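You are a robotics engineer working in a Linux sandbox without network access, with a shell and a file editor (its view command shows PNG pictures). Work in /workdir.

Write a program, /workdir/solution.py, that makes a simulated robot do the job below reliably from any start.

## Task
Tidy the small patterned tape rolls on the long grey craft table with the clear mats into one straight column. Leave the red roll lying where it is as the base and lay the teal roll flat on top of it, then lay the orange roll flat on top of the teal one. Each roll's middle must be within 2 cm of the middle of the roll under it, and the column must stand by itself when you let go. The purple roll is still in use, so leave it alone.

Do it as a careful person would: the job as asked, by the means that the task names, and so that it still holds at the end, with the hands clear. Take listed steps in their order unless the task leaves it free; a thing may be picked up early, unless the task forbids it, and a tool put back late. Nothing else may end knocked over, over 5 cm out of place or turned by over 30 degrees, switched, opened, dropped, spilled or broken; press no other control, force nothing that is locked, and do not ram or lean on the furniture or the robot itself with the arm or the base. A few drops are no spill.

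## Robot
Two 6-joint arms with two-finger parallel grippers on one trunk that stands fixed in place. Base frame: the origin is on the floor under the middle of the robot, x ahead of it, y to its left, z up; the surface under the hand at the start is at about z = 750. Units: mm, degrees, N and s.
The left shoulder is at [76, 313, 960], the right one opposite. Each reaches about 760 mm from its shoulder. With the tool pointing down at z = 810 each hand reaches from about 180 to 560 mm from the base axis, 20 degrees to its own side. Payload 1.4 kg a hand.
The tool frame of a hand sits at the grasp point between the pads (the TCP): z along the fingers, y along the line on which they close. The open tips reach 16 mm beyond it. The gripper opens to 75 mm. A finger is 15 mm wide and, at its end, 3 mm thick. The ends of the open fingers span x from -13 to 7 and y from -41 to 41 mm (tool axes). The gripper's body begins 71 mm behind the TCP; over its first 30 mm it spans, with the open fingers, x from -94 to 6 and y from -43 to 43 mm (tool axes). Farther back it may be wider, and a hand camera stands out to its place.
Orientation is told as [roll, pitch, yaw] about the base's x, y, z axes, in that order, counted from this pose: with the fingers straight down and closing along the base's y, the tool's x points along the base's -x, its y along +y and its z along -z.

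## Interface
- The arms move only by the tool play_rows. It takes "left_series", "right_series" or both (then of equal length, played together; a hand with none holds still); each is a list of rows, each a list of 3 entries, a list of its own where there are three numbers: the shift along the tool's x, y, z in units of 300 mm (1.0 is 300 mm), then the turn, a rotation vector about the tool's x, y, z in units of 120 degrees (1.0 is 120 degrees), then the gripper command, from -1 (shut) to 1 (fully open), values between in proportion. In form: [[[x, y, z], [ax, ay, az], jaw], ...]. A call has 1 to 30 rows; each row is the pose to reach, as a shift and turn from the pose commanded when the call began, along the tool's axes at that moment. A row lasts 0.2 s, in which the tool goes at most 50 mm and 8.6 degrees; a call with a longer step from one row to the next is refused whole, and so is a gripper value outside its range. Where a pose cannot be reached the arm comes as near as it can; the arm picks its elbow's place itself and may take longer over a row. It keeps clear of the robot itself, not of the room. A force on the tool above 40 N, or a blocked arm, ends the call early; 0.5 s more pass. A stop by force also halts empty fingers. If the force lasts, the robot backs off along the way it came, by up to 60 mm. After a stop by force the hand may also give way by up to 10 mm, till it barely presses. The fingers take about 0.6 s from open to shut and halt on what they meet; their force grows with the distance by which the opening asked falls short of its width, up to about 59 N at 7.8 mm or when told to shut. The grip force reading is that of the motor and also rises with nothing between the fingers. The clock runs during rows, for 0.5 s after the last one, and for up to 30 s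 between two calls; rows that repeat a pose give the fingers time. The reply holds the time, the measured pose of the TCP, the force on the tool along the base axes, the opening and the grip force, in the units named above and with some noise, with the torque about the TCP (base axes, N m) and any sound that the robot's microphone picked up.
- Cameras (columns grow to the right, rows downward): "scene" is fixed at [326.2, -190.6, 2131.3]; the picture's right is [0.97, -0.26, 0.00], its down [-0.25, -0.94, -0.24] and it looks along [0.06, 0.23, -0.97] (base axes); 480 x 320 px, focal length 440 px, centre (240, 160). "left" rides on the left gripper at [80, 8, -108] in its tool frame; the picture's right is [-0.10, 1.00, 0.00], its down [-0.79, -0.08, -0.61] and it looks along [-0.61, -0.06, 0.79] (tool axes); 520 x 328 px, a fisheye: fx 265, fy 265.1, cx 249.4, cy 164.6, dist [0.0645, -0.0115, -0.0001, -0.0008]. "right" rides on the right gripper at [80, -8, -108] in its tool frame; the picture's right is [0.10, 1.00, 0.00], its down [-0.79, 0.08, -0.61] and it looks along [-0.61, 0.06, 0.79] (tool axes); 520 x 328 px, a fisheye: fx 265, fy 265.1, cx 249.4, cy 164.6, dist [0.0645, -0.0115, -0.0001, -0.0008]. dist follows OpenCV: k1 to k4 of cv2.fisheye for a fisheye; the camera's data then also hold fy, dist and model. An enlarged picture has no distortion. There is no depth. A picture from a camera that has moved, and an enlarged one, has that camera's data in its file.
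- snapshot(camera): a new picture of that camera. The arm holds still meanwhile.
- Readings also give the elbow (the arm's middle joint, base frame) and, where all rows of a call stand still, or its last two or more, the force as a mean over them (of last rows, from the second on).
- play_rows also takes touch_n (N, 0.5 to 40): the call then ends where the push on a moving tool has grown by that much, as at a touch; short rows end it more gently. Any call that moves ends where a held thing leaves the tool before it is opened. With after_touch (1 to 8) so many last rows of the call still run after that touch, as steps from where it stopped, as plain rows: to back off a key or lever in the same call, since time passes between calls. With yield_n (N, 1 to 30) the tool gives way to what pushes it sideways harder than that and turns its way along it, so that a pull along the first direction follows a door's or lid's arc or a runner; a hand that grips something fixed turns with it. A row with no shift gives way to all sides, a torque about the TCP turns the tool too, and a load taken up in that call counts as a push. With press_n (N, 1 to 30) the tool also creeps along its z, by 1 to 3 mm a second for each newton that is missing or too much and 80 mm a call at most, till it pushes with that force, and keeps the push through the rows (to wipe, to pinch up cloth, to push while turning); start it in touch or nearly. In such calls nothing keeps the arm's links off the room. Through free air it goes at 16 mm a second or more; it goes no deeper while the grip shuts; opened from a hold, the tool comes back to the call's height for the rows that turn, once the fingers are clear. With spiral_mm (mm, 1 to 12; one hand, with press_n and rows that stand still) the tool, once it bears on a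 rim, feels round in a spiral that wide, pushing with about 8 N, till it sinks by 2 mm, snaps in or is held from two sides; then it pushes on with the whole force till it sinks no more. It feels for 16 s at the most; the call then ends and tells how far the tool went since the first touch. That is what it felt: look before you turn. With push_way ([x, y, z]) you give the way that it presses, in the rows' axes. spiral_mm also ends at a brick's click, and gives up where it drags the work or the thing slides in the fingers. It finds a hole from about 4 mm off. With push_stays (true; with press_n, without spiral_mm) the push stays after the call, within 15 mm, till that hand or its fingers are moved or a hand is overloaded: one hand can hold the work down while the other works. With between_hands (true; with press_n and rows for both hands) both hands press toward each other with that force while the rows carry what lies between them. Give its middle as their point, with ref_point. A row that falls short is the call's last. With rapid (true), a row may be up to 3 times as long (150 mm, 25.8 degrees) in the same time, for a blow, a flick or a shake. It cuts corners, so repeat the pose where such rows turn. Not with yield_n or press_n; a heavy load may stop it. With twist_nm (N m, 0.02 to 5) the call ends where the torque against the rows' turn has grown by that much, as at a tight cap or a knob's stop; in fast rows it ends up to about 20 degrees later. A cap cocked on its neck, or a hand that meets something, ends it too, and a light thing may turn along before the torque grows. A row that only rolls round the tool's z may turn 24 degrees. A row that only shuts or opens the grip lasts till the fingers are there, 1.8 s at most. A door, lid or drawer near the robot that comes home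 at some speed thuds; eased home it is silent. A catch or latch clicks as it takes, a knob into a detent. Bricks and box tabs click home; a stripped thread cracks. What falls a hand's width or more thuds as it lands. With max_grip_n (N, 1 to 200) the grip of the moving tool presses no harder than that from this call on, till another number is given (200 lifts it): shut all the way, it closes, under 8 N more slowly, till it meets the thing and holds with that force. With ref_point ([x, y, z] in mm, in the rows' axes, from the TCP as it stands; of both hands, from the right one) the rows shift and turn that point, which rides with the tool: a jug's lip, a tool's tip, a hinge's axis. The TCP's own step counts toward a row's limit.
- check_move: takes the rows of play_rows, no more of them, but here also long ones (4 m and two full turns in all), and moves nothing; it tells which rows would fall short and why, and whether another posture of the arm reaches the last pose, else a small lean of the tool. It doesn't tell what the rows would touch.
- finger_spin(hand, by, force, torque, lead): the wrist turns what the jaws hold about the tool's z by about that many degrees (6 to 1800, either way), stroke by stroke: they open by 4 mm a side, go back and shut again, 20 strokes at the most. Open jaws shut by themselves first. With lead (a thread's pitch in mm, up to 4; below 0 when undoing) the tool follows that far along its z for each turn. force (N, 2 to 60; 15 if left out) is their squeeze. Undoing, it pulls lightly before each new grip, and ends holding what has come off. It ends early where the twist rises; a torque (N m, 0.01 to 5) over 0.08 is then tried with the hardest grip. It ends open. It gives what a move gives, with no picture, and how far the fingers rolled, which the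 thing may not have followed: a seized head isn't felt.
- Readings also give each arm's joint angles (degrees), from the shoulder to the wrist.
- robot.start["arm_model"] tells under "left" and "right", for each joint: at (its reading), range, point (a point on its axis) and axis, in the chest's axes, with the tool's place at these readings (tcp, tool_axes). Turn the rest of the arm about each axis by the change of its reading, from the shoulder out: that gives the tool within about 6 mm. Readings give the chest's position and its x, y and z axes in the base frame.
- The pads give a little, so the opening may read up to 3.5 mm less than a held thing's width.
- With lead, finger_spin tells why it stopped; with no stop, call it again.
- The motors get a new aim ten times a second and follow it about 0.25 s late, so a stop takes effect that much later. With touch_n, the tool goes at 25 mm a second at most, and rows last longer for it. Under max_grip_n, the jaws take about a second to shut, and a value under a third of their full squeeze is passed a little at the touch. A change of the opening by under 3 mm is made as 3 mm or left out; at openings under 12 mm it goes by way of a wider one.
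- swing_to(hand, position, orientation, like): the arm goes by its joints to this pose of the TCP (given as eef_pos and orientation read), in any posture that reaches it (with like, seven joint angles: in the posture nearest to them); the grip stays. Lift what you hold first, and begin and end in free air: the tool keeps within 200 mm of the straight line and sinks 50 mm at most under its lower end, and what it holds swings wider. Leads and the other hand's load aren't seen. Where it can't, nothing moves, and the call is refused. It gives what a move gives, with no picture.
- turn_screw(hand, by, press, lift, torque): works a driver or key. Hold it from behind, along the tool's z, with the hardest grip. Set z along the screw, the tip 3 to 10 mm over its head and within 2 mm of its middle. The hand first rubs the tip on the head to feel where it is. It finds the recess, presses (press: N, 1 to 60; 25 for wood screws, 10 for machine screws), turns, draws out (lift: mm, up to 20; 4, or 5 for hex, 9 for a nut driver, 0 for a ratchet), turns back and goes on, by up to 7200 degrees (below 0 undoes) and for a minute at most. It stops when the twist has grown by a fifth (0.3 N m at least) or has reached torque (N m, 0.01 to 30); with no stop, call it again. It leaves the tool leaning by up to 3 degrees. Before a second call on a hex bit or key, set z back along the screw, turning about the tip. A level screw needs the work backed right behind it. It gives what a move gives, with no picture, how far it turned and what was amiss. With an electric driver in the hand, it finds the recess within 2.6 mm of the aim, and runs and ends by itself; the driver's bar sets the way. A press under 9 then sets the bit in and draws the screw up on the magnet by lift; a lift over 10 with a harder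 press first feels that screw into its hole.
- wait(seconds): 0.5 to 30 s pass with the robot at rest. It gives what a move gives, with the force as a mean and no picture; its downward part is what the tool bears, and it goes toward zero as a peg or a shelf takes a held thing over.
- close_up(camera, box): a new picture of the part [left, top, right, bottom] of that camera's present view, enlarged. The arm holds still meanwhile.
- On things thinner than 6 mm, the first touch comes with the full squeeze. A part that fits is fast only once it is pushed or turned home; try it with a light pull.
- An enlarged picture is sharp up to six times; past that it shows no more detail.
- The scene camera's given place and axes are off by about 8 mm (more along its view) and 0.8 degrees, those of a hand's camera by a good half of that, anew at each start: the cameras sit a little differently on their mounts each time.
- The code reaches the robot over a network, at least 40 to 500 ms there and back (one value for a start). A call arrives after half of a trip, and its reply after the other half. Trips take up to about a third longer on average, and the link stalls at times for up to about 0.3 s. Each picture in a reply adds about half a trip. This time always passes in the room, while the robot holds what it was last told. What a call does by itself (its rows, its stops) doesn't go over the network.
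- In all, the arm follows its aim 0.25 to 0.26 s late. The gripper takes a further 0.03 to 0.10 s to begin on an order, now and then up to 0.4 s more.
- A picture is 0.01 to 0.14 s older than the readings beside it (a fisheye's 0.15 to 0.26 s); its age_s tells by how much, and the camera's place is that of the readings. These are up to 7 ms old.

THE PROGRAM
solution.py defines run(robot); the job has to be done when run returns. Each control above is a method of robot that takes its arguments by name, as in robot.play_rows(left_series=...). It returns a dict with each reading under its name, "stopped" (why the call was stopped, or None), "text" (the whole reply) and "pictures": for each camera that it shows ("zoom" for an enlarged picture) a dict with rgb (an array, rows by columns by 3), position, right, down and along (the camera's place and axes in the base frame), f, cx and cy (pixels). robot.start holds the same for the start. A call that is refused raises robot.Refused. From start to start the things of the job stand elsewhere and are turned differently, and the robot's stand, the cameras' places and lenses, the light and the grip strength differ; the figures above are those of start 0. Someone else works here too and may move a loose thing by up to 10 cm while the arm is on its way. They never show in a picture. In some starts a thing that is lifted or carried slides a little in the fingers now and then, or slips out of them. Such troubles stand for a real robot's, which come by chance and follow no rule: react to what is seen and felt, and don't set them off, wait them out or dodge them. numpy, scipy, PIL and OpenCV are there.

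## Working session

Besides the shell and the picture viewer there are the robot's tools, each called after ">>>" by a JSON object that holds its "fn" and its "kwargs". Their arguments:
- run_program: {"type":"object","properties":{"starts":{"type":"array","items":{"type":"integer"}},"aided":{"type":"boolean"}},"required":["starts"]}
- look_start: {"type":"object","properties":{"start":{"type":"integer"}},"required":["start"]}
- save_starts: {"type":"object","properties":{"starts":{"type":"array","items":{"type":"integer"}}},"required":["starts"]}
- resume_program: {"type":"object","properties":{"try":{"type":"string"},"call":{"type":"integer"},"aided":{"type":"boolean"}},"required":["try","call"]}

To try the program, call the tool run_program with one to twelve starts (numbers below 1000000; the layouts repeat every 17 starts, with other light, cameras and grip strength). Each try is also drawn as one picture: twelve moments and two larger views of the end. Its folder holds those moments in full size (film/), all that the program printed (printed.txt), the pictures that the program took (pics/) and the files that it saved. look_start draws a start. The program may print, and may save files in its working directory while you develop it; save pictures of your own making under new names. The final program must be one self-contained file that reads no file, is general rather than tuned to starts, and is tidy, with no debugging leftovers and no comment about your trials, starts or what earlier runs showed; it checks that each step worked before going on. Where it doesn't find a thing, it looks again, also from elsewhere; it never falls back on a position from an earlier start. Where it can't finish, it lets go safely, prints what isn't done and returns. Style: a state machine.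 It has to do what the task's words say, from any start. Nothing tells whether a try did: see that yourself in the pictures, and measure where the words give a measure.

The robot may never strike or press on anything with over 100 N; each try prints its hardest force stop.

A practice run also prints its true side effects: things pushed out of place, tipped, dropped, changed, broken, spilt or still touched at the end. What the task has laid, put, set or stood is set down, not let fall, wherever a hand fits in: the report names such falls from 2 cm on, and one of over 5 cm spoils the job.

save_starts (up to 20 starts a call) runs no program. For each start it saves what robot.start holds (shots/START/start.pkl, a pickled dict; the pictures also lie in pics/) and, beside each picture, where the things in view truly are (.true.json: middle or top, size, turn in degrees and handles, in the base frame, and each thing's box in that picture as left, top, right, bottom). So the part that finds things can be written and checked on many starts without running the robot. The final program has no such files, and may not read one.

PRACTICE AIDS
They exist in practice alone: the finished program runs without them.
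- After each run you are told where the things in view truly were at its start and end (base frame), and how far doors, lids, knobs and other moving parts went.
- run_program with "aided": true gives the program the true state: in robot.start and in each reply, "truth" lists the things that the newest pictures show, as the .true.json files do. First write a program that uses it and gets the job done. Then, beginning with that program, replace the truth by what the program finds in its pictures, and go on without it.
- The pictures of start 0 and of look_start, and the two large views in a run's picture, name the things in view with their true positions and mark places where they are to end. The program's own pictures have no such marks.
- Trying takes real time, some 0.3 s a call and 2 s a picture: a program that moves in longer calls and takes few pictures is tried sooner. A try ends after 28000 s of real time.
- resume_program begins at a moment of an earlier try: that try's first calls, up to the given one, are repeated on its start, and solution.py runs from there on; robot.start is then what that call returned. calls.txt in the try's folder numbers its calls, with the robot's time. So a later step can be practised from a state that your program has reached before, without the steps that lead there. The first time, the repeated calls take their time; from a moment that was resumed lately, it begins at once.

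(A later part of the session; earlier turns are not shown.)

>>> {"fn": "run_program", "kwargs": {"starts": [45,37,39,46,48,49,50,51,52,53,54,56], "aided": true}}

```text
start 45: the program ran to its end; ended at 251 s after 184 calls; force stops 0; side effects: none; picture: runs/015_start45/film.png
truly, at the start (base frame, mm): washi tape middle [597.0, 234.0, 759.0], turned -160.0 degrees; washi tape middle [540.0, 50.0, 759.0], turned -90.0 degrees; washi tape middle [519.0, -69.0, 759.0], turned 102.0 degrees; washi tape middle [741.0, 175.0, 759.0], turned -179.0 degrees; craft mat middle [552.0, 55.0, 751.0], turned -91.0 degrees
truly, at the end (base frame, mm): washi tape middle [562.0, 37.0, 770.0], turned -174.0 degrees; washi tape middle [539.0, 49.0, 759.0], turned -91.0 degrees; washi tape middle [519.0, -69.0, 759.0], turned 102.0 degrees; washi tape middle [741.0, 175.0, 759.0], turned -179.0 degrees; craft mat middle [532.0, -772.0, 751.0], turned -91.0 degrees
faults [('drop', 'touch_down', 'teal', (-22, 0, 18))]
Not done: teal and orange not stacked, because too many attempts failed.
survey plan approach descend take carry centre <drop> lost survey plan approach descend back_off plan approach descend back_off plan approach descend back_off plan approach survey plan approach descend back_off plan approach descend back_off plan approach descend back_off plan approach descend back_off plan approach descend back_off plan approach descend back_off plan approach descend back_off plan approach descend back_off plan approach descend back_off plan approach descend take back_off plan approach descend back_off plan finish

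start 37: the program ran to its end; ended at 106 s after 63 calls; force stops 0; side effects: none; picture: runs/015_start37/film.png
truly, at the start (base frame, mm): washi tape middle [437.0, 63.0, 759.0], turned -149.0 degrees; washi tape middle [540.0, 0.0, 759.0], turned -90.0 degrees; washi tape middle [460.0, -283.0, 759.0], turned 27.0 degrees; washi tape middle [591.0, 100.0, 759.0], turned 106.0 degrees; craft mat middle [552.0, 5.0, 751.0], turned -91.0 degrees
truly, at the end (base frame, mm): washi tape middle [539.0, 0.0, 774.0], turned -150.0 degrees; washi tape middle [541.0, 0.0, 759.0], turned -90.0 degrees; washi tape middle [537.0, 1.0, 789.0], turned 55.0 degrees; washi tape middle [591.0, 100.0, 759.0], turned 106.0 degrees
truly, parts that move: paint carousel tray turns from 0 (shut) to 360 (open) degrees: -0 at the start, -0 to -0 on the way, -0 at the end
faults [('shift', 'carry', 'orange', (['red', 'teal'], (-70, -70)))]
Done: teal lies on red and orange on teal.
survey plan approach descend take carry centre touch_down release inspect survey plan approach descend take <shift> carry centre touch_down release inspect survey plan finish

start 39: the program ran to its end; ended at 173 s after 136 calls; force stops 0; side effects: none; picture: runs/015_start39/film.png
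truly, at the start (base frame, mm): washi tape middle [528.0, 176.0, 759.0], turned 175.0 degrees; washi tape middle [540.0, 50.0, 759.0], turned -90.0 degrees; washi tape middle [424.0, -29.0, 759.0], turned 8.0 degrees; washi tape middle [583.0, -23.0, 759.0], turned 132.0 degrees; craft mat middle [552.0, 55.0, 751.0], turned -91.0 degrees
truly, at the end (base frame, mm): washi tape middle [480.0, -3.0, 773.0], turned 141.0 degrees; washi tape middle [547.0, 78.0, 759.0], turned -91.0 degrees; washi tape middle [428.0, -26.0, 759.0], turned 17.0 degrees; washi tape middle [583.0, -23.0, 759.0], turned 132.0 degrees; craft mat middle [532.0, -772.0, 751.0], turned -91.0 degrees
faults [('gone', 'survey', None, ['orange'])]
Not done: teal and orange not stacked, because no camera shows the teal roll.
<gone> survey plan approach descend take carry set_aside release inspect survey plan approach descend take carry centre touch_down carry centre carry centre touch_down carry centre touch_down [!98 stopped in row 4 (left hand): the held thing left the tool; the comman] carry set_aside release inspect survey plan search finish

start 46: the program ran to its end; ended at 126 s after 87 calls; force stops 0; side effects: none; picture: runs/015_start46/film.png
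truly, at the start (base frame, mm): washi tape middle [460.0, 145.0, 759.0], turned 178.0 degrees; washi tape middle [490.0, 50.0, 759.0], turned -90.0 degrees; washi tape middle [475.0, -17.0, 759.0], turned -159.0 degrees; washi tape middle [613.0, -37.0, 759.0], turned 147.0 degrees; craft mat middle [502.0, 55.0, 751.0], turned -91.0 degrees
truly, at the end (base frame, mm): washi tape middle [489.0, 49.0, 774.0], turned 148.0 degrees; washi tape middle [490.0, 50.0, 759.0], turned -90.0 degrees; washi tape middle [489.0, 49.0, 789.0], turned -120.0 degrees; washi tape middle [613.0, -37.0, 759.0], turned 147.0 degrees; craft mat middle [482.0, -772.0, 751.0], turned -91.0 degrees
truly, parts that move: paint carousel tray turns from 0 (shut) to 360 (open) degrees: -0 at the start, -0 to -0 on the way, -0 at the end
faults [('drop', 'touch_down', 'orange', (-27, 0, 18))]
Done: teal lies on red and orange on teal.
survey plan approach descend take carry centre touch_down release inspect survey plan approach descend take carry centre <drop> lost survey plan approach descend take carry centre touch_down release inspect survey plan finish

start 48: the program ran to its end; ended at 111 s after 86 calls; force stops 0; side effects: none; picture: runs/015_start48/film.png
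truly, at the start (base frame, mm): washi tape middle [338.0, 13.0, 759.0], turned 160.0 degrees; washi tape middle [490.0, -50.0, 759.0], turned -90.0 degrees; washi tape middle [519.0, -130.0, 759.0], turned -133.0 degrees; washi tape middle [702.0, -1.0, 759.0], turned 110.0 degrees; craft mat middle [502.0, -45.0, 751.0], turned -91.0 degrees; paint bottle middle [729.0, -379.0, 817.0], turned 128.0 degrees; paint bottle middle [749.0, -346.0, 817.0], turned 159.0 degrees; paint bottle middle [721.0, -417.0, 817.0], turned 87.0 degrees
truly, at the end (base frame, mm): washi tape middle [490.0, -49.0, 774.0], turned 157.0 degrees; washi tape middle [490.0, -50.0, 759.0], turned -90.0 degrees; washi tape middle [489.0, -52.0, 789.0], turned -128.0 degrees; washi tape middle [702.0, -1.0, 759.0], turned 110.0 degrees; scrap tub middle [630.0, 680.0, 790.0], turned -90.0 degrees; paint bottle middle [721.0, -417.0, 817.0], turned 87.0 degrees; paint bottle middle [725.0, -457.0, 817.0], turned -4.0 degrees
faults [('drop', 'touch_down', 'teal', (-28, 10, 18))]
Done: teal lies on red and orange on teal.
survey plan approach descend take carry centre <drop> lost survey plan approach descend take [!46 stopped in row 1 (right hand): the held thing left the tool; the comma] carry centre touch_down release inspect survey plan approach descend take carry centre touch_down release inspect survey plan finish

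start 49: the program ran to its end; ended at 152 s after 81 calls; force stops 0; side effects: none; picture: runs/015_start49/film.png
truly, at the start (base frame, mm): washi tape middle [387.0, 247.0, 759.0], turned -126.0 degrees; washi tape middle [540.0, 0.0, 759.0], turned -90.0 degrees; washi tape middle [619.0, -80.0, 759.0], turned -128.0 degrees; washi tape middle [728.0, 89.0, 759.0], turned -49.0 degrees; craft mat middle [552.0, 5.0, 751.0], turned -91.0 degrees
truly, at the end (base frame, mm): washi tape middle [539.0, -1.0, 774.0], turned -154.0 degrees; washi tape middle [540.0, 0.0, 759.0], turned -90.0 degrees; washi tape middle [587.0, -13.0, 773.0], turned -104.0 degrees; washi tape middle [728.0, 89.0, 759.0], turned -49.0 degrees
faults [('drop', 'touch_down', 'orange', (-22, -22, 20))]
Not done: orange not stacked, because no camera shows the orange roll.
survey plan approach descend take carry centre touch_down release inspect survey plan approach descend take carry centre <drop> lost survey plan search finish

start 50: the program ran to its end; ended at 171 s after 132 calls; force stops 0; side effects: none; picture: runs/015_start50/film.png
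truly, at the start (base frame, mm): washi tape middle [521.0, 171.0, 759.0], turned 88.0 degrees; washi tape middle [540.0, 0.0, 759.0], turned -90.0 degrees; washi tape middle [417.0, -105.0, 759.0], turned -25.0 degrees; washi tape middle [749.0, 54.0, 759.0], turned 114.0 degrees; craft mat middle [552.0, 5.0, 751.0], turned -91.0 degrees; paint bottle middle [779.0, -329.0, 817.0], turned 128.0 degrees; paint bottle middle [771.0, -367.0, 817.0], turned 87.0 degrees; paint bottle middle [799.0, -296.0, 817.0], turned 159.0 degrees
truly, at the end (base frame, mm): washi tape middle [500.0, 4.0, 774.0], turned 85.0 degrees; washi tape middle [496.0, 7.0, 759.0], turned -91.0 degrees; washi tape middle [417.0, -105.0, 759.0], turned -25.0 degrees; washi tape middle [749.0, 54.0, 759.0], turned 114.0 degrees
faults [('drop', 'touch_down', 'teal', (0, -36, 20))]
Not done: teal and orange not stacked, because no camera shows the red roll.
survey plan approach descend take carry centre <drop> lost survey plan approach descend take carry set_aside release inspect survey plan approach descend take carry centre touch_down release inspect approach descend take carry set_aside release inspect survey plan search finish

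start 51: the program ran to its end; ended at 154 s after 86 calls; force stops 0; side effects: none; picture: runs/015_start51/film.png
truly, at the start (base frame, mm): washi tape middle [522.0, 330.0, 759.0], turned 145.0 degrees; washi tape middle [540.0, 50.0, 759.0], turned -90.0 degrees; washi tape middle [436.0, -209.0, 759.0], turned -2.0 degrees; washi tape middle [750.0, 175.0, 759.0], turned -64.0 degrees; craft mat middle [552.0, 55.0, 751.0], turned -91.0 degrees
truly, at the end (base frame, mm): washi tape middle [542.0, 50.0, 774.0], turned 112.0 degrees; washi tape middle [540.0, 50.0, 759.0], turned -90.0 degrees; washi tape middle [544.0, 49.0, 789.0], turned 31.0 degrees; washi tape middle [750.0, 175.0, 759.0], turned -64.0 degrees; craft mat middle [532.0, -772.0, 751.0], turned -91.0 degrees
faults [('drop', 'touch_down', 'orange', (24, 14, 20))]
Done: teal lies on red and orange on teal.
survey plan approach descend take carry centre touch_down release inspect survey plan approach descend take carry centre <drop> lost survey plan approach descend take carry centre touch_down release inspect survey plan finish

start 52: the program ran to its end; ended at 127 s after 85 calls; force stops 0; side effects: none; picture: runs/015_start52/film.png
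truly, at the start (base frame, mm): washi tape middle [561.0, 182.0, 759.0], turned 136.0 degrees; washi tape middle [490.0, 50.0, 759.0], turned -90.0 degrees; washi tape middle [401.0, -158.0, 759.0], turned 106.0 degrees; washi tape middle [667.0, -60.0, 759.0], turned -92.0 degrees; craft mat middle [502.0, 55.0, 751.0], turned -91.0 degrees; scrap tub middle [630.0, 780.0, 790.0], turned -90.0 degrees
truly, at the end (base frame, mm): washi tape middle [489.0, 51.0, 774.0], turned 118.0 degrees; washi tape middle [490.0, 50.0, 759.0], turned -90.0 degrees; washi tape middle [489.0, 53.0, 789.0], turned 122.0 degrees; washi tape middle [667.0, -60.0, 759.0], turned -92.0 degrees; craft mat middle [482.0, -772.0, 751.0], turned -91.0 degrees
faults [('drop', 'touch_down', 'teal', (-50, 0, 20))]
Done: teal lies on red and orange on teal.
survey plan approach descend take carry centre <drop> lost survey plan approach descend take carry centre touch_down release inspect survey plan approach descend take carry centre touch_down release inspect survey plan finish

start 53: the program ran to its end; ended at 247 s after 126 calls; force stops 0; side effects: none; picture: runs/015_start53/film.png
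truly, at the start (base frame, mm): washi tape middle [466.0, 88.0, 759.0], turned 33.0 degrees; washi tape middle [590.0, 0.0, 759.0], turned -90.0 degrees; washi tape middle [441.0, -242.0, 759.0], turned -179.0 degrees; washi tape middle [666.0, 113.0, 759.0], turned -148.0 degrees; craft mat middle [602.0, 5.0, 751.0], turned -91.0 degrees
truly, at the end (base frame, mm): washi tape middle [620.0, -19.0, 769.0], turned 37.0 degrees; washi tape middle [590.0, 0.0, 759.0], turned -90.0 degrees; washi tape middle [441.0, -242.0, 759.0], turned -179.0 degrees; washi tape middle [666.0, 113.0, 759.0], turned -148.0 degrees
faults [('drop', 'touch_down', 'teal', (-26, 0, 20))]
Not done: teal and orange not stacked, because no hand can get at the teal roll.
survey plan approach descend take carry centre <drop> [!32 ['left hand out of reach, approached as far as the arm can: row 3 (row] lost [!34 ['left hand out of reach, approached as far as the arm can: row 2 (row] [!35 ['left hand out of reach, approached as far as the arm can: row 2 (row] survey plan approach descend [!47 ['left hand out of reach, approached as far as the arm can: row 2 (row] back_off [!51 ['left hand out of reach, approached as far as the arm can: row 4 (row] plan approach descend back_off plan approach descend back_off plan approach descend back_off plan approach descend back_off [!80 ['right hand out of reach, approached as far as the arm can: row 4 (ro] plan approach descend back_off [!90 ['right hand out of reach, approached as far as the arm can: row 3 (ro] [!91 ['right hand out of reach, approached as far as the arm can: row 2 (ro] plan approach plan approach descend back_off plan approach descend back_off plan approach plan finish

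start 54: the program ran to its end; ended at 119 s after 86 calls; force stops 0; side effects: none; picture: runs/015_start54/film.png
truly, at the start (base frame, mm): washi tape middle [437.0, 63.0, 759.0], turned -149.0 degrees; washi tape middle [540.0, 0.0, 759.0], turned -90.0 degrees; washi tape middle [460.0, -283.0, 759.0], turned 27.0 degrees; washi tape middle [591.0, 100.0, 759.0], turned 106.0 degrees; craft mat middle [552.0, 5.0, 751.0], turned -91.0 degrees; scrap tub middle [680.0, 730.0, 790.0], turned -90.0 degrees
truly, at the end (base frame, mm): washi tape middle [547.0, 4.0, 774.0], turned -151.0 degrees; washi tape middle [540.0, 0.0, 759.0], turned -90.0 degrees; washi tape middle [550.0, 1.0, 789.0], turned 147.0 degrees; washi tape middle [591.0, 100.0, 759.0], turned 107.0 degrees
faults [('drop', 'touch_down', 'orange', (-48, 0, 20))]
Done: teal lies on red and orange on teal.
survey plan approach descend take carry centre touch_down release inspect survey plan approach descend take carry centre <drop> [!51 ['right hand out of reach, approached as far as the arm can: row 5 (ro] [!52 ['right hand out of reach, approached as far as the arm can: row 2 (ro] [!54 ["right hand out of reach, approached as far as the arm can: row 2 (ro] [!55 ["right hand out of reach, approached as far as the arm can: row 2 (ro] lost [!57 ["right hand out of reach, approached as far as the arm can: row 2 (ro] [!58 ["right hand out of reach, approached as far as the arm can: row 2 (ro] survey plan approach descend take carry centre touch_down release inspect survey plan finish

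start 56: the program ran to its end; ended at 145 s after 100 calls; force stops 0; side effects: none; picture: runs/015_start56/film.png
truly, at the start (base frame, mm): washi tape middle [528.0, 176.0, 759.0], turned 175.0 degrees; washi tape middle [540.0, 50.0, 759.0], turned -90.0 degrees; washi tape middle [424.0, -29.0, 759.0], turned 8.0 degrees; washi tape middle [583.0, -23.0, 759.0], turned 132.0 degrees; craft mat middle [552.0, 55.0, 751.0], turned -91.0 degrees
truly, at the end (base frame, mm): washi tape middle [542.0, 52.0, 774.0], turned 150.0 degrees; washi tape middle [540.0, 50.0, 759.0], turned -90.0 degrees; washi tape middle [541.0, 53.0, 789.0], turned 90.0 degrees; washi tape middle [583.0, -23.0, 759.0], turned 132.0 degrees; craft mat middle [532.0, -772.0, 751.0], turned -91.0 degrees
faults [('drop', 'touch_down', 'orange', (0, 50, 20))]
Done: teal lies on red and orange on teal.
survey plan approach descend take carry centre touch_down release inspect survey plan approach descend take carry centre <drop> lost [!57 ["left hand out of reach, approached as far as the arm can: row 4 (row] [!58 ["left hand out of reach, approached as far as the arm can: row 2 (row] survey plan approach descend take carry centre touch_down carry centre touch_down release inspect survey plan finish
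```

```bash
cd /workdir && sed -n '/^TAKE/,$p' runs/015_start39/dev.txt | cut -c1-270 | grep -v "^   mount\|^   plan" | sed -n '1,14p;48,110p'
```

```text
TAKE call 15 t 18.2
   look 17 skew [-2.4 -1.5  1.1] red [544.5  53.2 758.5] t0.1 s0.81 v0.51 | teal [528.4 177.2 755.9] t0.2 s0.86 v0.82 HELD [ 1.5 -0.2 12.4] [-23.4  -0.2 -52.3]
      true [[528.0, 176.0, 759.0], [540.0, 50.0, 759.0], [424.0, -29.0, 759.0], [583.0, -23.0, 759.0]]
CARRY call 17 t 21.0
   move l [524.8 178.4 806.4] by [ 0.   0.  38.6] err [ 1.8  0.4 -0.3] [ 0.1 -0.   0. ] gap 43.0 22.7
   move l [568.5 108.6 806.2] by [ 41.9 -70.2   0.1] err [-0.1  1.5  1.6] [0.4 0.2 0.2] gap 42.8 21.7
   look 20 skew [-2.1 -1.8  0.9] red [541.8  46.2 757.5] t0.0 s0.88 v1.00 | teal [566.9 110.2 794.2] t8.9 s0.92 v0.82 | purple [592.6 -31.1 756.5] t1.8 s0.88 v1.00 HELD [ 6.8 -0.6 11.9] [-14.9  -0.2 -55.3]
      true [[569.0, 111.0, 796.0], [540.0, 50.0, 759.0], [424.0, -29.0, 759.0], [583.0, -23.0, 759.0]]
SET_ASIDE call 20 t 24.8
   move l [447.4   2.  805.4] by [-121.  -108.1   -2.4] err [-0.  -0.8  0.7] [ 0.1 -0.2 -0. ] gap 42.8 21.9
   look 22 skew [-1.9 -0.3  0.8] red [540.8  52.3 751. ] t0.0 s0.95 v1.00 | teal [446.9   1.  792.2] t8.7 s0.91 v0.82 HELD [ 5.8 -0.4 12.7] [-14.8  -1.  -55.3]
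      true [[450.0, 2.0, 793.0], [540.0, 50.0, 759.0], [424.0, -29.0, 759.0], [583.0, -23.0, 759.0]]
   move l [447.4   1.2 789. ] by [  0.    0.  -17.1] err [-0.2  0.5 -0.3] [ 0.1 -0.1 -0.1] gap 42.8 22.2
   move l [447.2   1.7 780.4] by [ 0.   0.  -8.4] err [ 0.1 -0.4  7.2] [-0.1 -0.2 -0. ] gap 42.8 21.3
CENTRE call 44 t 59.6
   move l [516.8   2.8 794.1] by [ 0.   0.  18.4] err [-1.9  2.1 -2.8] [ 0.3  0.2 -0. ] gap 44.6 20.9
   move l [539.   50.1 794.1] by [24.1 45.2  2.8] err [ 2.4 -1.9  1.5] [-0.3 -0.4 -0. ] gap 44.6 20.8
   look 47 skew [-2.3 -0.8  1.2] red [542.   53.3 753.4] t0.1 s0.85 v0.62 | teal [545.   51.9 787.6] t1.5 s0.84 v0.81 | purple [592.6 -20.3 751.6] t0.0 s0.72 v0.14 HELD [1.5 0.4 9.4] [-18.6  25.9 -47.6]
      true [[543.0, 47.0, 792.0], [540.0, 50.0, 759.0], [428.0, -26.0, 759.0], [583.0, -23.0, 759.0]]
   move l [538.4  49.6 786.4] by [-3.   1.4 -9.2] err [ 1.5 -2.9  4.1] [-0.2 -0.3 -0.1] gap 44.6 20.6
   look 49 skew [-2.3 -0.8  1.2] red [540.8  51.4 753.3] t0.2 s0.85 v0.55 | teal [543.6  50.3 782.4] t1.5 s0.87 v0.81 HELD [1.4 0.3 9.5] [-18.7  25.9 -47.6]
      true [[543.0, 48.0, 787.0], [540.0, 50.0, 759.0], [428.0, -26.0, 759.0], [583.0, -23.0, 759.0]]
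TOUCH_DOWN call 49 t 65.0
   move l [537.1  47.8 774.9] by [ -2.8   1.1 -15.6] err [ 2.3 -0.8 14.5] [-0.3 -0.9 -0. ] gap 44.6 20.3
   look 51 skew [-2.3 -0.8  1.2] red [540.6  51.7 752.3] t0.2 s0.87 v0.55 | teal [543.   50.7 781.1] t1.9 s0.87 v0.81 HELD [1.8 0.2 9.6] [-18.6  25.9 -47.6]
      true [[543.0, 48.0, 787.0], [540.0, 50.0, 759.0], [428.0, -26.0, 759.0], [583.0, -23.0, 759.0]]
   move l [539.4  47.  774.1] by [  0.    0.  -15.3] err [ 0.2  1.  13.2] [ 1.5 -1.   0.1] gap 44.6 20.6
   look 53 skew [-2.3 -0.8  1.2] red [541.5  53.1 750.6] t0.2 s0.85 v0.55 | teal [543.5  51.5 779.7] t3.6 s0.87 v0.81 HELD [1.2 0.2 9.2] [-18.6  25.9 -47.6]
      true [[542.0, 47.0, 788.0], [540.0, 50.0, 759.0], [428.0, -26.0, 759.0], [583.0, -23.0, 759.0]]
   move l [539.6  48.  771.7] by [  0.    0.  -15.6] err [ 0.  -1.2 14.8] [ 1.2 -0.5 -0.5] gap 44.5 23.0
   look 55 skew [-2.3 -0.8  1.2] red [541.6  52.9 748.9] t0.2 s0.86 v0.55 | teal [543.5  50.7 778.5] t5.0 s0.86 v0.81 HELD [1.6 0.1 9.6] [-18.6  25.8 -47.7]
      true [[543.0, 47.0, 788.0], [540.0, 50.0, 759.0], [428.0, -26.0, 759.0], [583.0, -23.0, 759.0]]
   move l [539.6  46.8 770.4] by [  0.    0.  -16.1] err [ 0.  -0.4 15.1] [ 1.2 -0.8 -0.3] gap 44.5 23.0
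   look 57 skew [-2.3 -0.8  1.2] red [541.8  53.  748. ] t0.2 s0.87 v0.58 | teal [543.8  50.3 777.7] t6.3 s0.88 v0.81 HELD [1.4 0.1 9.6] [-18.6  25.9 -47.6]
      true [[543.0, 46.0, 788.0], [541.0, 50.0, 759.0], [428.0, -26.0, 759.0], [583.0, -23.0, 759.0]]
CARRY call 57 t 72.2
   move l [539.6  46.4 802.3] by [ 0.   0.  16.8] err [  0.8   0.3 -15.1] [-0.8 -0.2  0.1] gap 44.5 22.4
   move l [540.4  46.7 802.3] by [ 0.   0.  15.1] err [  0.7   1.  -13.8] [-1.4  0.8  0. ] gap 44.5 22.5
   move l [518.1   0.1 775.8] by [-23.  -47.6 -12.7] err [ 9.7 13.7 -1.6] [ 1.  -1.4  1.1] gap 44.6 23.7
   look 61 skew [-2.3 -0.8  1.2] red [538.4  49.7 751.1] t0.0 s0.93 v0.63 | teal [529.7  17.1 767.2] t1.1 s0.92 v0.77 | purple [586.2 -23.4 750.7] t0.1 s1.00 v0.39 HELD [ 2.5 -0.   7.6] [-19.7  26.2 -47. ]
      true [[533.0, 17.0, 774.0], [541.0, 50.0, 759.0], [428.0, -26.0, 759.0], [583.0, -23.0, 759.0]]
CENTRE call 61 t 76.4
   move l [527.8  13.8 793.2] by [ 0.  0. 19.] err [ -8.3  -9.6 -17.3] [-2.6  2.9 -0.4] gap 44.6 23.5
   move l [519.5   4.2 793.2] by [ 0.   0.  17.3] err [-3.5  0.8 -5.4] [ 0.1  1.  -0.1] gap 44.6 23.0
   move l [536.4  46.6 793.2] by [20.4 41.6  5.4] err [-1.  -1.4 -6.1] [0.  0.4 0.2] gap 44.5 22.9
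   look 65 skew [-2.3 -0.8  1.2] teal [538.3  48.3 779.5] t0.3 s0.89 v0.81 HELD [1.8 0.  8.6] [-19.1  26.1 -47.3]
      true [[537.0, 44.0, 784.0], [541.0, 49.0, 759.0], [428.0, -26.0, 759.0], [583.0, -23.0, 759.0]]
CARRY call 65 t 81.3
   move l [535.4  45.2 802.1] by [ 0.  0. 15.] err [ 0.1  1.3 -0.4] [0.2 0.3 0. ] gap 44.5 22.9
   move l [515.3  -2.8 774.8] by [-20.2 -49.3 -26.9] err [ 1.9 -0.5  1.8] [-0.  -0.5 -0.3] gap 44.5 23.3
   look 68 skew [-2.7 -1.2  1.2] red [541.1  53.6 752.7] t0.0 s0.95 v0.99 | teal [520.2  -0.1 769.2] t0.7 s0.90 v0.78 | purple [590.8 -20.3 752.2] t0.5 s0.97 v0.58 HELD [1.8 0.1 8.4] [-19.3  26.3 -47.1]
      true [[521.0, -2.0, 774.0], [541.0, 50.0, 759.0], [428.0, -26.0, 759.0], [583.0, -23.0, 759.0]]
CENTRE call 68 t 84.5
   move l [517.2  -3.3 795.1] by [ 0.   0.  18.5] err [ 3.5 -1.2  4.9] [-0.6 -0.8  0.4] gap 44.5 23.3
   move l [538.   50.5 795.1] by [17.3 55.  -4.9] err [-4.7  0.6 -5.1] [ 0.3  0.7 -0.2] gap 42.6 21.6
   look 71 skew [-2.7 -1.2  1.2] red [544.  54. 753.] t0.1 s0.84 v0.47 | teal [536.9  52.2 784.6] t7.7 s0.90 v0.79 HELD [-0.4 -0.4  6.6] [-17.   32.9 -43.8]
      true [[535.0, 48.0, 790.0], [542.0, 50.0, 759.0], [428.0, -26.0, 759.0], [583.0, -23.0, 759.0]]
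   move l [540.4  52.  793.2] by [7.1 0.9 3.2] err [-0.6  0.4 -1.5] [0.1 0.4 0.3] gap 42.6 20.9
   look 73 skew [-2.7 -1.2  1.2] red [542.4  52.4 752.2] t0.1 s0.88 v0.58 | teal [543.8  54.6 786.6] t0.2 s0.89 v0.79 HELD [-0.6 -0.2  6.8] [-16.8  32.8 -43.9]
      true [[543.0, 52.0, 793.0], [542.0, 50.0, 759.0], [428.0, -26.0, 759.0], [583.0, -23.0, 759.0]]
   move l [538.4  50.2 782.4] by [-1.4 -2.2 -9.3] err [1.6 1.1 4.9] [ 0.6 -0.8 -0. ] gap 42.6 21.3
   look 75 skew [-2.7 -1.2  1.2] red [542.7  53.3 751.9] t0.1 s0.85 v0.52 | teal [543.9  53.9 782.3] t0.8 s0.90 v0.80 HELD [-0.3  0.1  6.8] [-16.9  32.9 -43.7]
      true [[543.0, 50.0, 789.0], [542.0, 50.0, 759.0], [428.0, -26.0, 759.0], [583.0, -23.0, 759.0]]
TOUCH_DOWN call 75 t 92.0
   move l [538.8  50.7 770.4] by [ -1.2  -0.6 -16.9] err [ 2.1  1.9 15.9] [ 1.3 -1.  -0.1] gap 42.5 21.8
   look 77 skew [-2.7 -1.2  1.2] red [543.5  54.8 750.8] t0.1 s0.87 v0.52 | teal [544.8  55.1 781.2] t2.5 s0.87 v0.80 HELD [-0.3 -0.2  6.9] [-16.9  32.9 -43.8]
      true [[543.0, 50.0, 789.0], [542.0, 50.0, 759.0], [428.0, -26.0, 759.0], [583.0, -23.0, 759.0]]
   move l [540.9  52.6 769.4] by [  0.    0.  -16.9] err [-0.3 -0.5 15.6] [ 0.5 -0.6 -0.1] gap 42.5 20.4
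   look 79 skew [-2.7 -1.2  1.2] red [543.1  54.3 749.6] t0.1 s0.86 v0.53 | teal [544.7  54.6 779.8] t3.3 s0.88 v0.80 HELD [-0.3 -0.3  7. ] [-16.8  32.9 -43.8]
      true [[543.0, 50.0, 789.0], [542.0, 50.0, 759.0], [428.0, -26.0, 759.0], [583.0, -23.0, 759.0]]
   move l [540.6  52.1 768.3] by [  0.    0.  -16.7] err [ 0.2 -0.9 15.1] [ 1.8 -1.  -0.4] gap 42.5 20.7
   look 81 skew [-2.7 -1.2  1.2] red [543.8  54.4 747.8] t0.1 s0.84 v0.53 | teal [544.8  53.9 778.7] t5.2 s0.89 v0.80 HELD [-0.2 -0.1  6.7] [-16.8  33.  -43.7]
      true [[543.0, 49.0, 790.0], [542.0, 50.0, 759.0], [428.0, -26.0, 759.0], [583.0, -23.0, 759.0]]
   move l [540.8  51.2 766. ] by [  0.    0.  -17.4] err [ 0.3 -0.4 16.6] [ 1.7 -0.7 -0.7] gap 42.5 20.9
   look 83 skew [-2.7 -1.2  1.2] red [544.4  54.9 747.1] t0.1 s0.88 v0.55 | teal [545.6  53.8 778.3] t7.4 s0.88 v0.79 HELD [-0.5  0.3  6.9] [-16.7  32.7 -44. ]
      true [[543.0, 48.0, 790.0], [542.0, 50.0, 759.0], [428.0, -26.0, 759.0], [583.0, -23.0, 759.0]]
CARRY call 83 t 99.2
```

```bash
cd /workdir && awk '/^TAKE/{n++} n>=3' runs/015_start50/dev.txt | cut -c1-270 | grep -v "^   mount" | head -90
```

```text
TAKE call 68 t 91.1
   look 70 skew [-1.3  0.2  0.7] red [542.9   3.1 758.6] t0.0 s0.65 v0.38 | orange [ 424.2 -110.3  759.2] t0.0 s0.86 v0.54 | teal [447.4 -13.4 759. ] t0.1 s0.82 v0.82 HELD [ 1.8 -0.2 12.5] [-23.8   1.1 -52.1]
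      true [[446.0, -11.0, 759.0], [540.0, 0.0, 759.0], [417.0, -105.0, 759.0], [749.0, 54.0, 759.0]]
CARRY call 70 t 93.8
   move l [444.5 -11.3 809.1] by [ 0.  0. 38.] err [ 1.5 -0.5  0.1] [-0.  -0.3 -0. ] gap 43.4 25.5
   move l [508.6 -46.3 808. ] by [ 62.6 -34.5  -1.2] err [-0.3 -1.6  1. ] [ 0.1  0.2 -0.1] gap 43.4 25.1
   look 73 skew [-1.1 -0.3  0.6] red [540.8   0.  757.9] t0.0 s0.85 v1.00 | orange [ 422.5 -114.7  758.8] t0.5 s0.83 v1.00 | teal [509.4 -49.4 796.4] t1.7 s0.88 v0.80 HELD [ 3.7 -0.9 12.1] [-22.5   0.7 -52.7]
      true [[507.0, -47.0, 796.0], [540.0, 0.0, 759.0], [417.0, -105.0, 759.0], [749.0, 54.0, 759.0]]
   plan teal -> red left 25 -32
CENTRE call 73 t 97.4
   move l [539.7   1.5 805.5] by [31.4 49.4 -3.5] err [-2.1  1.3 -2. ] [0.  0.4 0.4] gap 43.4 25.4
   look 75 skew [-1.1 -0.3  0.6] red [543.6  -2.7 758.6] t0.1 s0.75 v0.45 | teal [538.4   2.  791.3] t0.6 s0.82 v0.81 HELD [ 4.  -0.4 11.6] [-23.4   1.1 -52.3]
      true [[536.0, 4.0, 790.0], [540.0, 0.0, 759.0], [417.0, -105.0, 759.0], [749.0, 54.0, 759.0]]
   move l [542.8  -1.9 795.8] by [ 5.2 -4.7 -7.7] err [ 0.5 -0.1  0.3] [ 0.1  0.  -0.2] gap 43.4 25.6
   look 77 skew [-1.1 -0.3  0.6] red [541.4  -3.4 758.9] t0.1 s0.71 v0.48 | teal [543.7  -2.8 784.4] t0.5 s0.83 v0.81 HELD [ 4.2 -0.7 11. ] [-23.6   1.2 -52.2]
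      true [[543.0, 0.0, 784.0], [540.0, 0.0, 759.0], [417.0, -105.0, 759.0], [749.0, 54.0, 759.0]]
TOUCH_DOWN call 77 t 101.1
   move l [541.   -2.6 784.2] by [ -2.3  -0.6 -11.9] err [ 3.1 -0.5  2.2] [ 0.  -0.5  0. ] gap 43.4 25.1
   look 79 skew [-1.1 -0.3  0.6] red [541.   -4.3 759.1] t0.1 s0.65 v0.35 | teal [544.7  -3.9 774.3] t0.5 s0.81 v0.81 HELD [ 4.2 -0.6 11.4] [-23.9   1.5 -52.1]
      true [[544.0, 0.0, 774.0], [540.0, 0.0, 759.0], [417.0, -105.0, 759.0], [749.0, 54.0, 759.0]]
RELEASE call 79 t 102.8
   move l [542.8  -2.4 823.2] by [ 0.  0. 40.] err [ 0.9 -0.2  1.6] [0. 0. 0.] gap 68.2 0.1
INSPECT call 81 t 106.2
   look 82 skew [-1.2  0.2  0.7] red [540.6  -3.8 760.2] t0.6 s0.67 v0.35 | teal [543.7 -11.  774.8] t0.0 s0.86 v1.00 
      true [[542.0, -7.0, 774.0], [540.0, 0.0, 759.0], [417.0, -105.0, 759.0], [749.0, 54.0, 759.0]]
APPROACH call 82 t 106.2
   move l [519.    4.9 857.3] by [-24.7   7.6  32.2] err [-0.9 -1.   1. ] [-0.  -0.1 -0.1] gap 68.2 0.0
   look 85 skew [-1.8  0.3  1. ] red [541.9  -2.9 757.4] t0.7 s0.72 v0.35 | orange [ 423.  -117.   757.1] t0.7 s0.85 v1.00 | teal [544.9 -10.4 772. ] t0.0 s0.88 v1.00 
      true [[542.0, -7.0, 774.0], [540.0, 0.0, 759.0], [417.0, -105.0, 759.0], [749.0, 54.0, 759.0]]
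   plan teal -> red left 30 -33
DESCEND call 85 t 109.2
   move l [541.2  -8.2 829.5] by [ 23.1 -12.1 -28.8] err [ 0.3 -0.5 -0.5] [-0.4 -0.2  0.1] gap 68.2 0.1
   look 87 skew [-1.8  0.1  1. ] red [541.7  -1.6 759.2] t0.2 s0.63 v0.35 | teal [544.6  -8.7 773.9] t0.0 s0.86 v1.00 
      true [[542.0, -7.0, 774.0], [540.0, 0.0, 759.0], [417.0, -105.0, 759.0], [749.0, 54.0, 759.0]]
   move l [540.8  -6.4 810.3] by [ -0.7   2.3 -18.7] err [-1.1  0.5 -1.6] [0.4 0.5 0.2] gap 68.2 0.1
   look 89 skew [-1.7  0.2  1. ] red [542.   -1.1 759.1] t0.2 s0.68 v0.36 | teal [545.2  -8.2 773.7] t0.0 s0.83 v1.00 
      true [[542.0, -7.0, 774.0], [540.0, 0.0, 759.0], [417.0, -105.0, 759.0], [749.0, 54.0, 759.0]]
   move l [541.5  -6.  786.2] by [  1.8  -0.1 -22.5] err [0.7 0.8 2. ] [-0.1 -0.2  0. ] gap 68.2 0.1
   look 91 skew [-1.7  0.3  1. ] red [541.7  -1.8 759.5] t0.1 s0.67 v0.37 | teal [545.1  -9.  774.1] t0.0 s0.83 v1.00 
      true [[542.0, -7.0, 774.0], [540.0, 0.0, 759.0], [417.0, -105.0, 759.0], [749.0, 54.0, 759.0]]
TAKE call 91 t 114.5
   look 93 skew [-1.7  0.3  1. ] red [540.8  -4.3 759.9] t0.1 s0.61 v0.37 | teal [546.2  -7.3 774.6] t0.5 s0.84 v0.77 HELD [-0.4 -0.  11.3] [-28.7  -0.1 -49.6]
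      true [[544.0, -5.0, 774.0], [539.0, -2.0, 759.0], [417.0, -105.0, 759.0], [749.0, 54.0, 759.0]]
CARRY call 93 t 117.5
   move l [541.1  -4.1 806.7] by [ 0.   0.  22.5] err [ 1.6 -0.4  4.1] [0. 0. 0.] gap 42.8 25.5
   move l [567.8  49.7 806.6] by [25.1 54.2 -4.2] err [-0.9  0.4 -1.8] [ 0.5 -0.1  0.3] gap 42.8 25.6
   look 96 skew [-2.1  1.4  1.2] purple [753.1  62.9 758.2] t0.0 s0.72 v0.70 | teal [572.7  46.1 794.2] t1.1 s0.87 v0.77 HELD [-1.1 -0.4 12.7] [-28.3   0.2 -49.8]
      true [[570.0, 49.0, 794.0], [565.0, 52.0, 779.0], [417.0, -105.0, 759.0], [749.0, 54.0, 759.0]]
   move l [503.6 -51.7 806.8] by [ -63.3 -101.8    2. ] err [ 0.1 -2.3  4.1] [-0.4 -0.7 -0.4] gap 42.8 25.5
   look 98 skew [-1.9  0.1  1.1] orange [ 420.8 -115.9  759.1] t0.0 s0.80 v1.00 | teal [509.6 -58.4 801.1] t2.6 s0.94 v0.76 HELD [-1.1 -0.4 12.2] [-28.2  -0.1 -49.9]
      true [[507.0, -54.0, 800.0], [503.0, -51.0, 785.0], [417.0, -105.0, 759.0], [749.0, 54.0, 759.0]]
   move l [535.7  -1.  806.7] by [32.  53.  -4.2] err [-0.3  0.7 -5.1] [-0.2  0.3  0.4] gap 42.8 25.8
   look 100 skew [-1.9  0.1  1.1] orange [ 424.9 -116.5  758.2] t0.1 s0.92 v0.57 | teal [541.3  -4.3 791.5] t0.7 s0.92 v0.76 HELD [-1.1 -0.2 12.3] [-28.   -0.2 -50. ]
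      true [[538.0, -1.0, 792.0], [533.0, 1.0, 776.0], [417.0, -105.0, 759.0], [749.0, 54.0, 759.0]]
   plan teal -> red left 30 -33
SET_ASIDE call 100 t 124.7
   move l [496.4   2.4 805.7] by [-39.    2.7   4.1] err [0.2 0.3 2.5] [-0.1  0.  -0.3] gap 42.8 25.7
   look 102 skew [-1.8 -0.3  1. ] orange [ 424.8 -116.5  758.5] t0.0 s0.84 v1.00 | teal [502.6  -1.8 797.5] t1.2 s0.88 v0.77 HELD [-1.1 -0.4 13. ] [-28.   -0.1 -50. ]
      true [[500.0, 3.0, 797.0], [495.0, 6.0, 782.0], [417.0, -105.0, 759.0], [749.0, 54.0, 759.0]]
   move l [496.6   2.7 790.1] by [  0.    0.  -18.1] err [-0.2  0.3 -0.6] [0.3 0.1 0.3] gap 42.8 25.8
   move l [496.4   3.  780.8] by [ 0.   0.  -8.8] err [-0.3  0.1  2.9] [0.1 0.1 0. ] gap 42.8 25.3
   move l [496.1   3.1 775.6] by [ 0.  0. -8.] err [0.3 0.  7.5] [ 0.  -0.1  0. ] gap 42.8 26.3
   look 106 skew [-1.8 -0.3  1. ] teal [501.6  -0.5 773.4] t0.4 s0.86 v0.77 HELD [-0.6 -0.2 11.5] [-28.6  -0.1 -49.7]
      true [[500.0, 4.0, 774.0], [496.0, 7.0, 759.0], [417.0, -105.0, 759.0], [749.0, 54.0, 759.0]]
RELEASE call 106 t 130.1
   move l [493.8   5.1 810.9] by [ 0.  0. 40.] err [ 3.1 -2.7  3.2] [-0.7 -1.  -0. ] gap 67.8 0.0
INSPECT call 108 t 133.2
   look 109 skew [-1.7  0.2  1. ] teal [501.5  -0.9 774.5] t0.0 s0.83 v1.00 
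      true [[500.0, 4.0, 774.0], [496.0, 7.0, 759.0], [417.0, -105.0, 759.0], [749.0, 54.0, 759.0]]
SURVEY call 109 t 133.2
   move l [290. 450. 930.] by [-206.9  447.6  115.9] err [-1.4 -0.2 -9.4] [-1.1  0.5 -0.3] gap 67.8 0.0
   rolls {'orange': array([ 424.8, -116.5,  758.5]), 'purple': array([753.1,  62.9, 758.2]), 'teal': array([501.5,  -0.9, 774.5])}
PLAN call 112 t 138.6
   plan teal -> None left 30 -34
SEARCH call 112 t 138.6
   move l [320. 280. 902.] by [  31.4 -169.8  -18.7] err [0.3 2.2 0.3] [ 0.4 -0.5  0.2] gap 67.8 0.0
   move l [480. 280. 902.] by [159.7  -2.2  -0.3] err [-2.7 -1.9 -0.8] [ 0.  -0.3 -0.2] gap 67.8 0.0
   move l [480.  60. 902.] by [   2.7 -218.1    0.8] err [3.9 2.5 0.8] [0.1 0.  0.3] gap 67.8 0.1
   move l [320.  40. 902.] by [-163.9  -22.5   -0.8] err [ 1.  -2.   5.3] [-0.3 -0.2 -0. ] gap 67.8 0.1
   move l [290. 450. 930.] by [-31.  412.   22.7] err [-2.3  0.1 -7.1] [-0.4  0.5 -0.2] gap 67.8 0.0
   move r [ 320. -280.  902.] by [ 31.5 171.1 -22.5] err [-3.1  1.8 -1. ] [-0.5  0.   0.3] gap 68.2 0.1
   move r [ 480. -280.  902.] by [163.1  -1.8   1. ] err [ 1.2 -0.5  0.3] [ 0.1 -0.2 -0.1] gap 68.2 0.1
   move r [480. -60. 902.] by [ -1.2 220.5  -0.3] err [-1.5 -1.5  0.9] [-0.3 -0.1 -0.1] gap 68.2 0.2
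   move r [320. -40. 902.] by [-158.5   21.5   -0.9] err [ 2.  -0.1  3.8] [ 0.7 -0.2 -0.1] gap 68.2 0.1
   move r [ 290. -450.  930.] by [ -32.  -409.9   24.2] err [-2.   2.  -4.8] [0.1 0.5 0.3] gap 68.2 0.0
   rolls {'orange': array([ 424.8, -116.5,  758.5]), 'purple': array([753.1,  62.9, 758.2]), 'teal': array([501.5,  -0.9, 774.5])}
FINISH call 132 t 170.7
```

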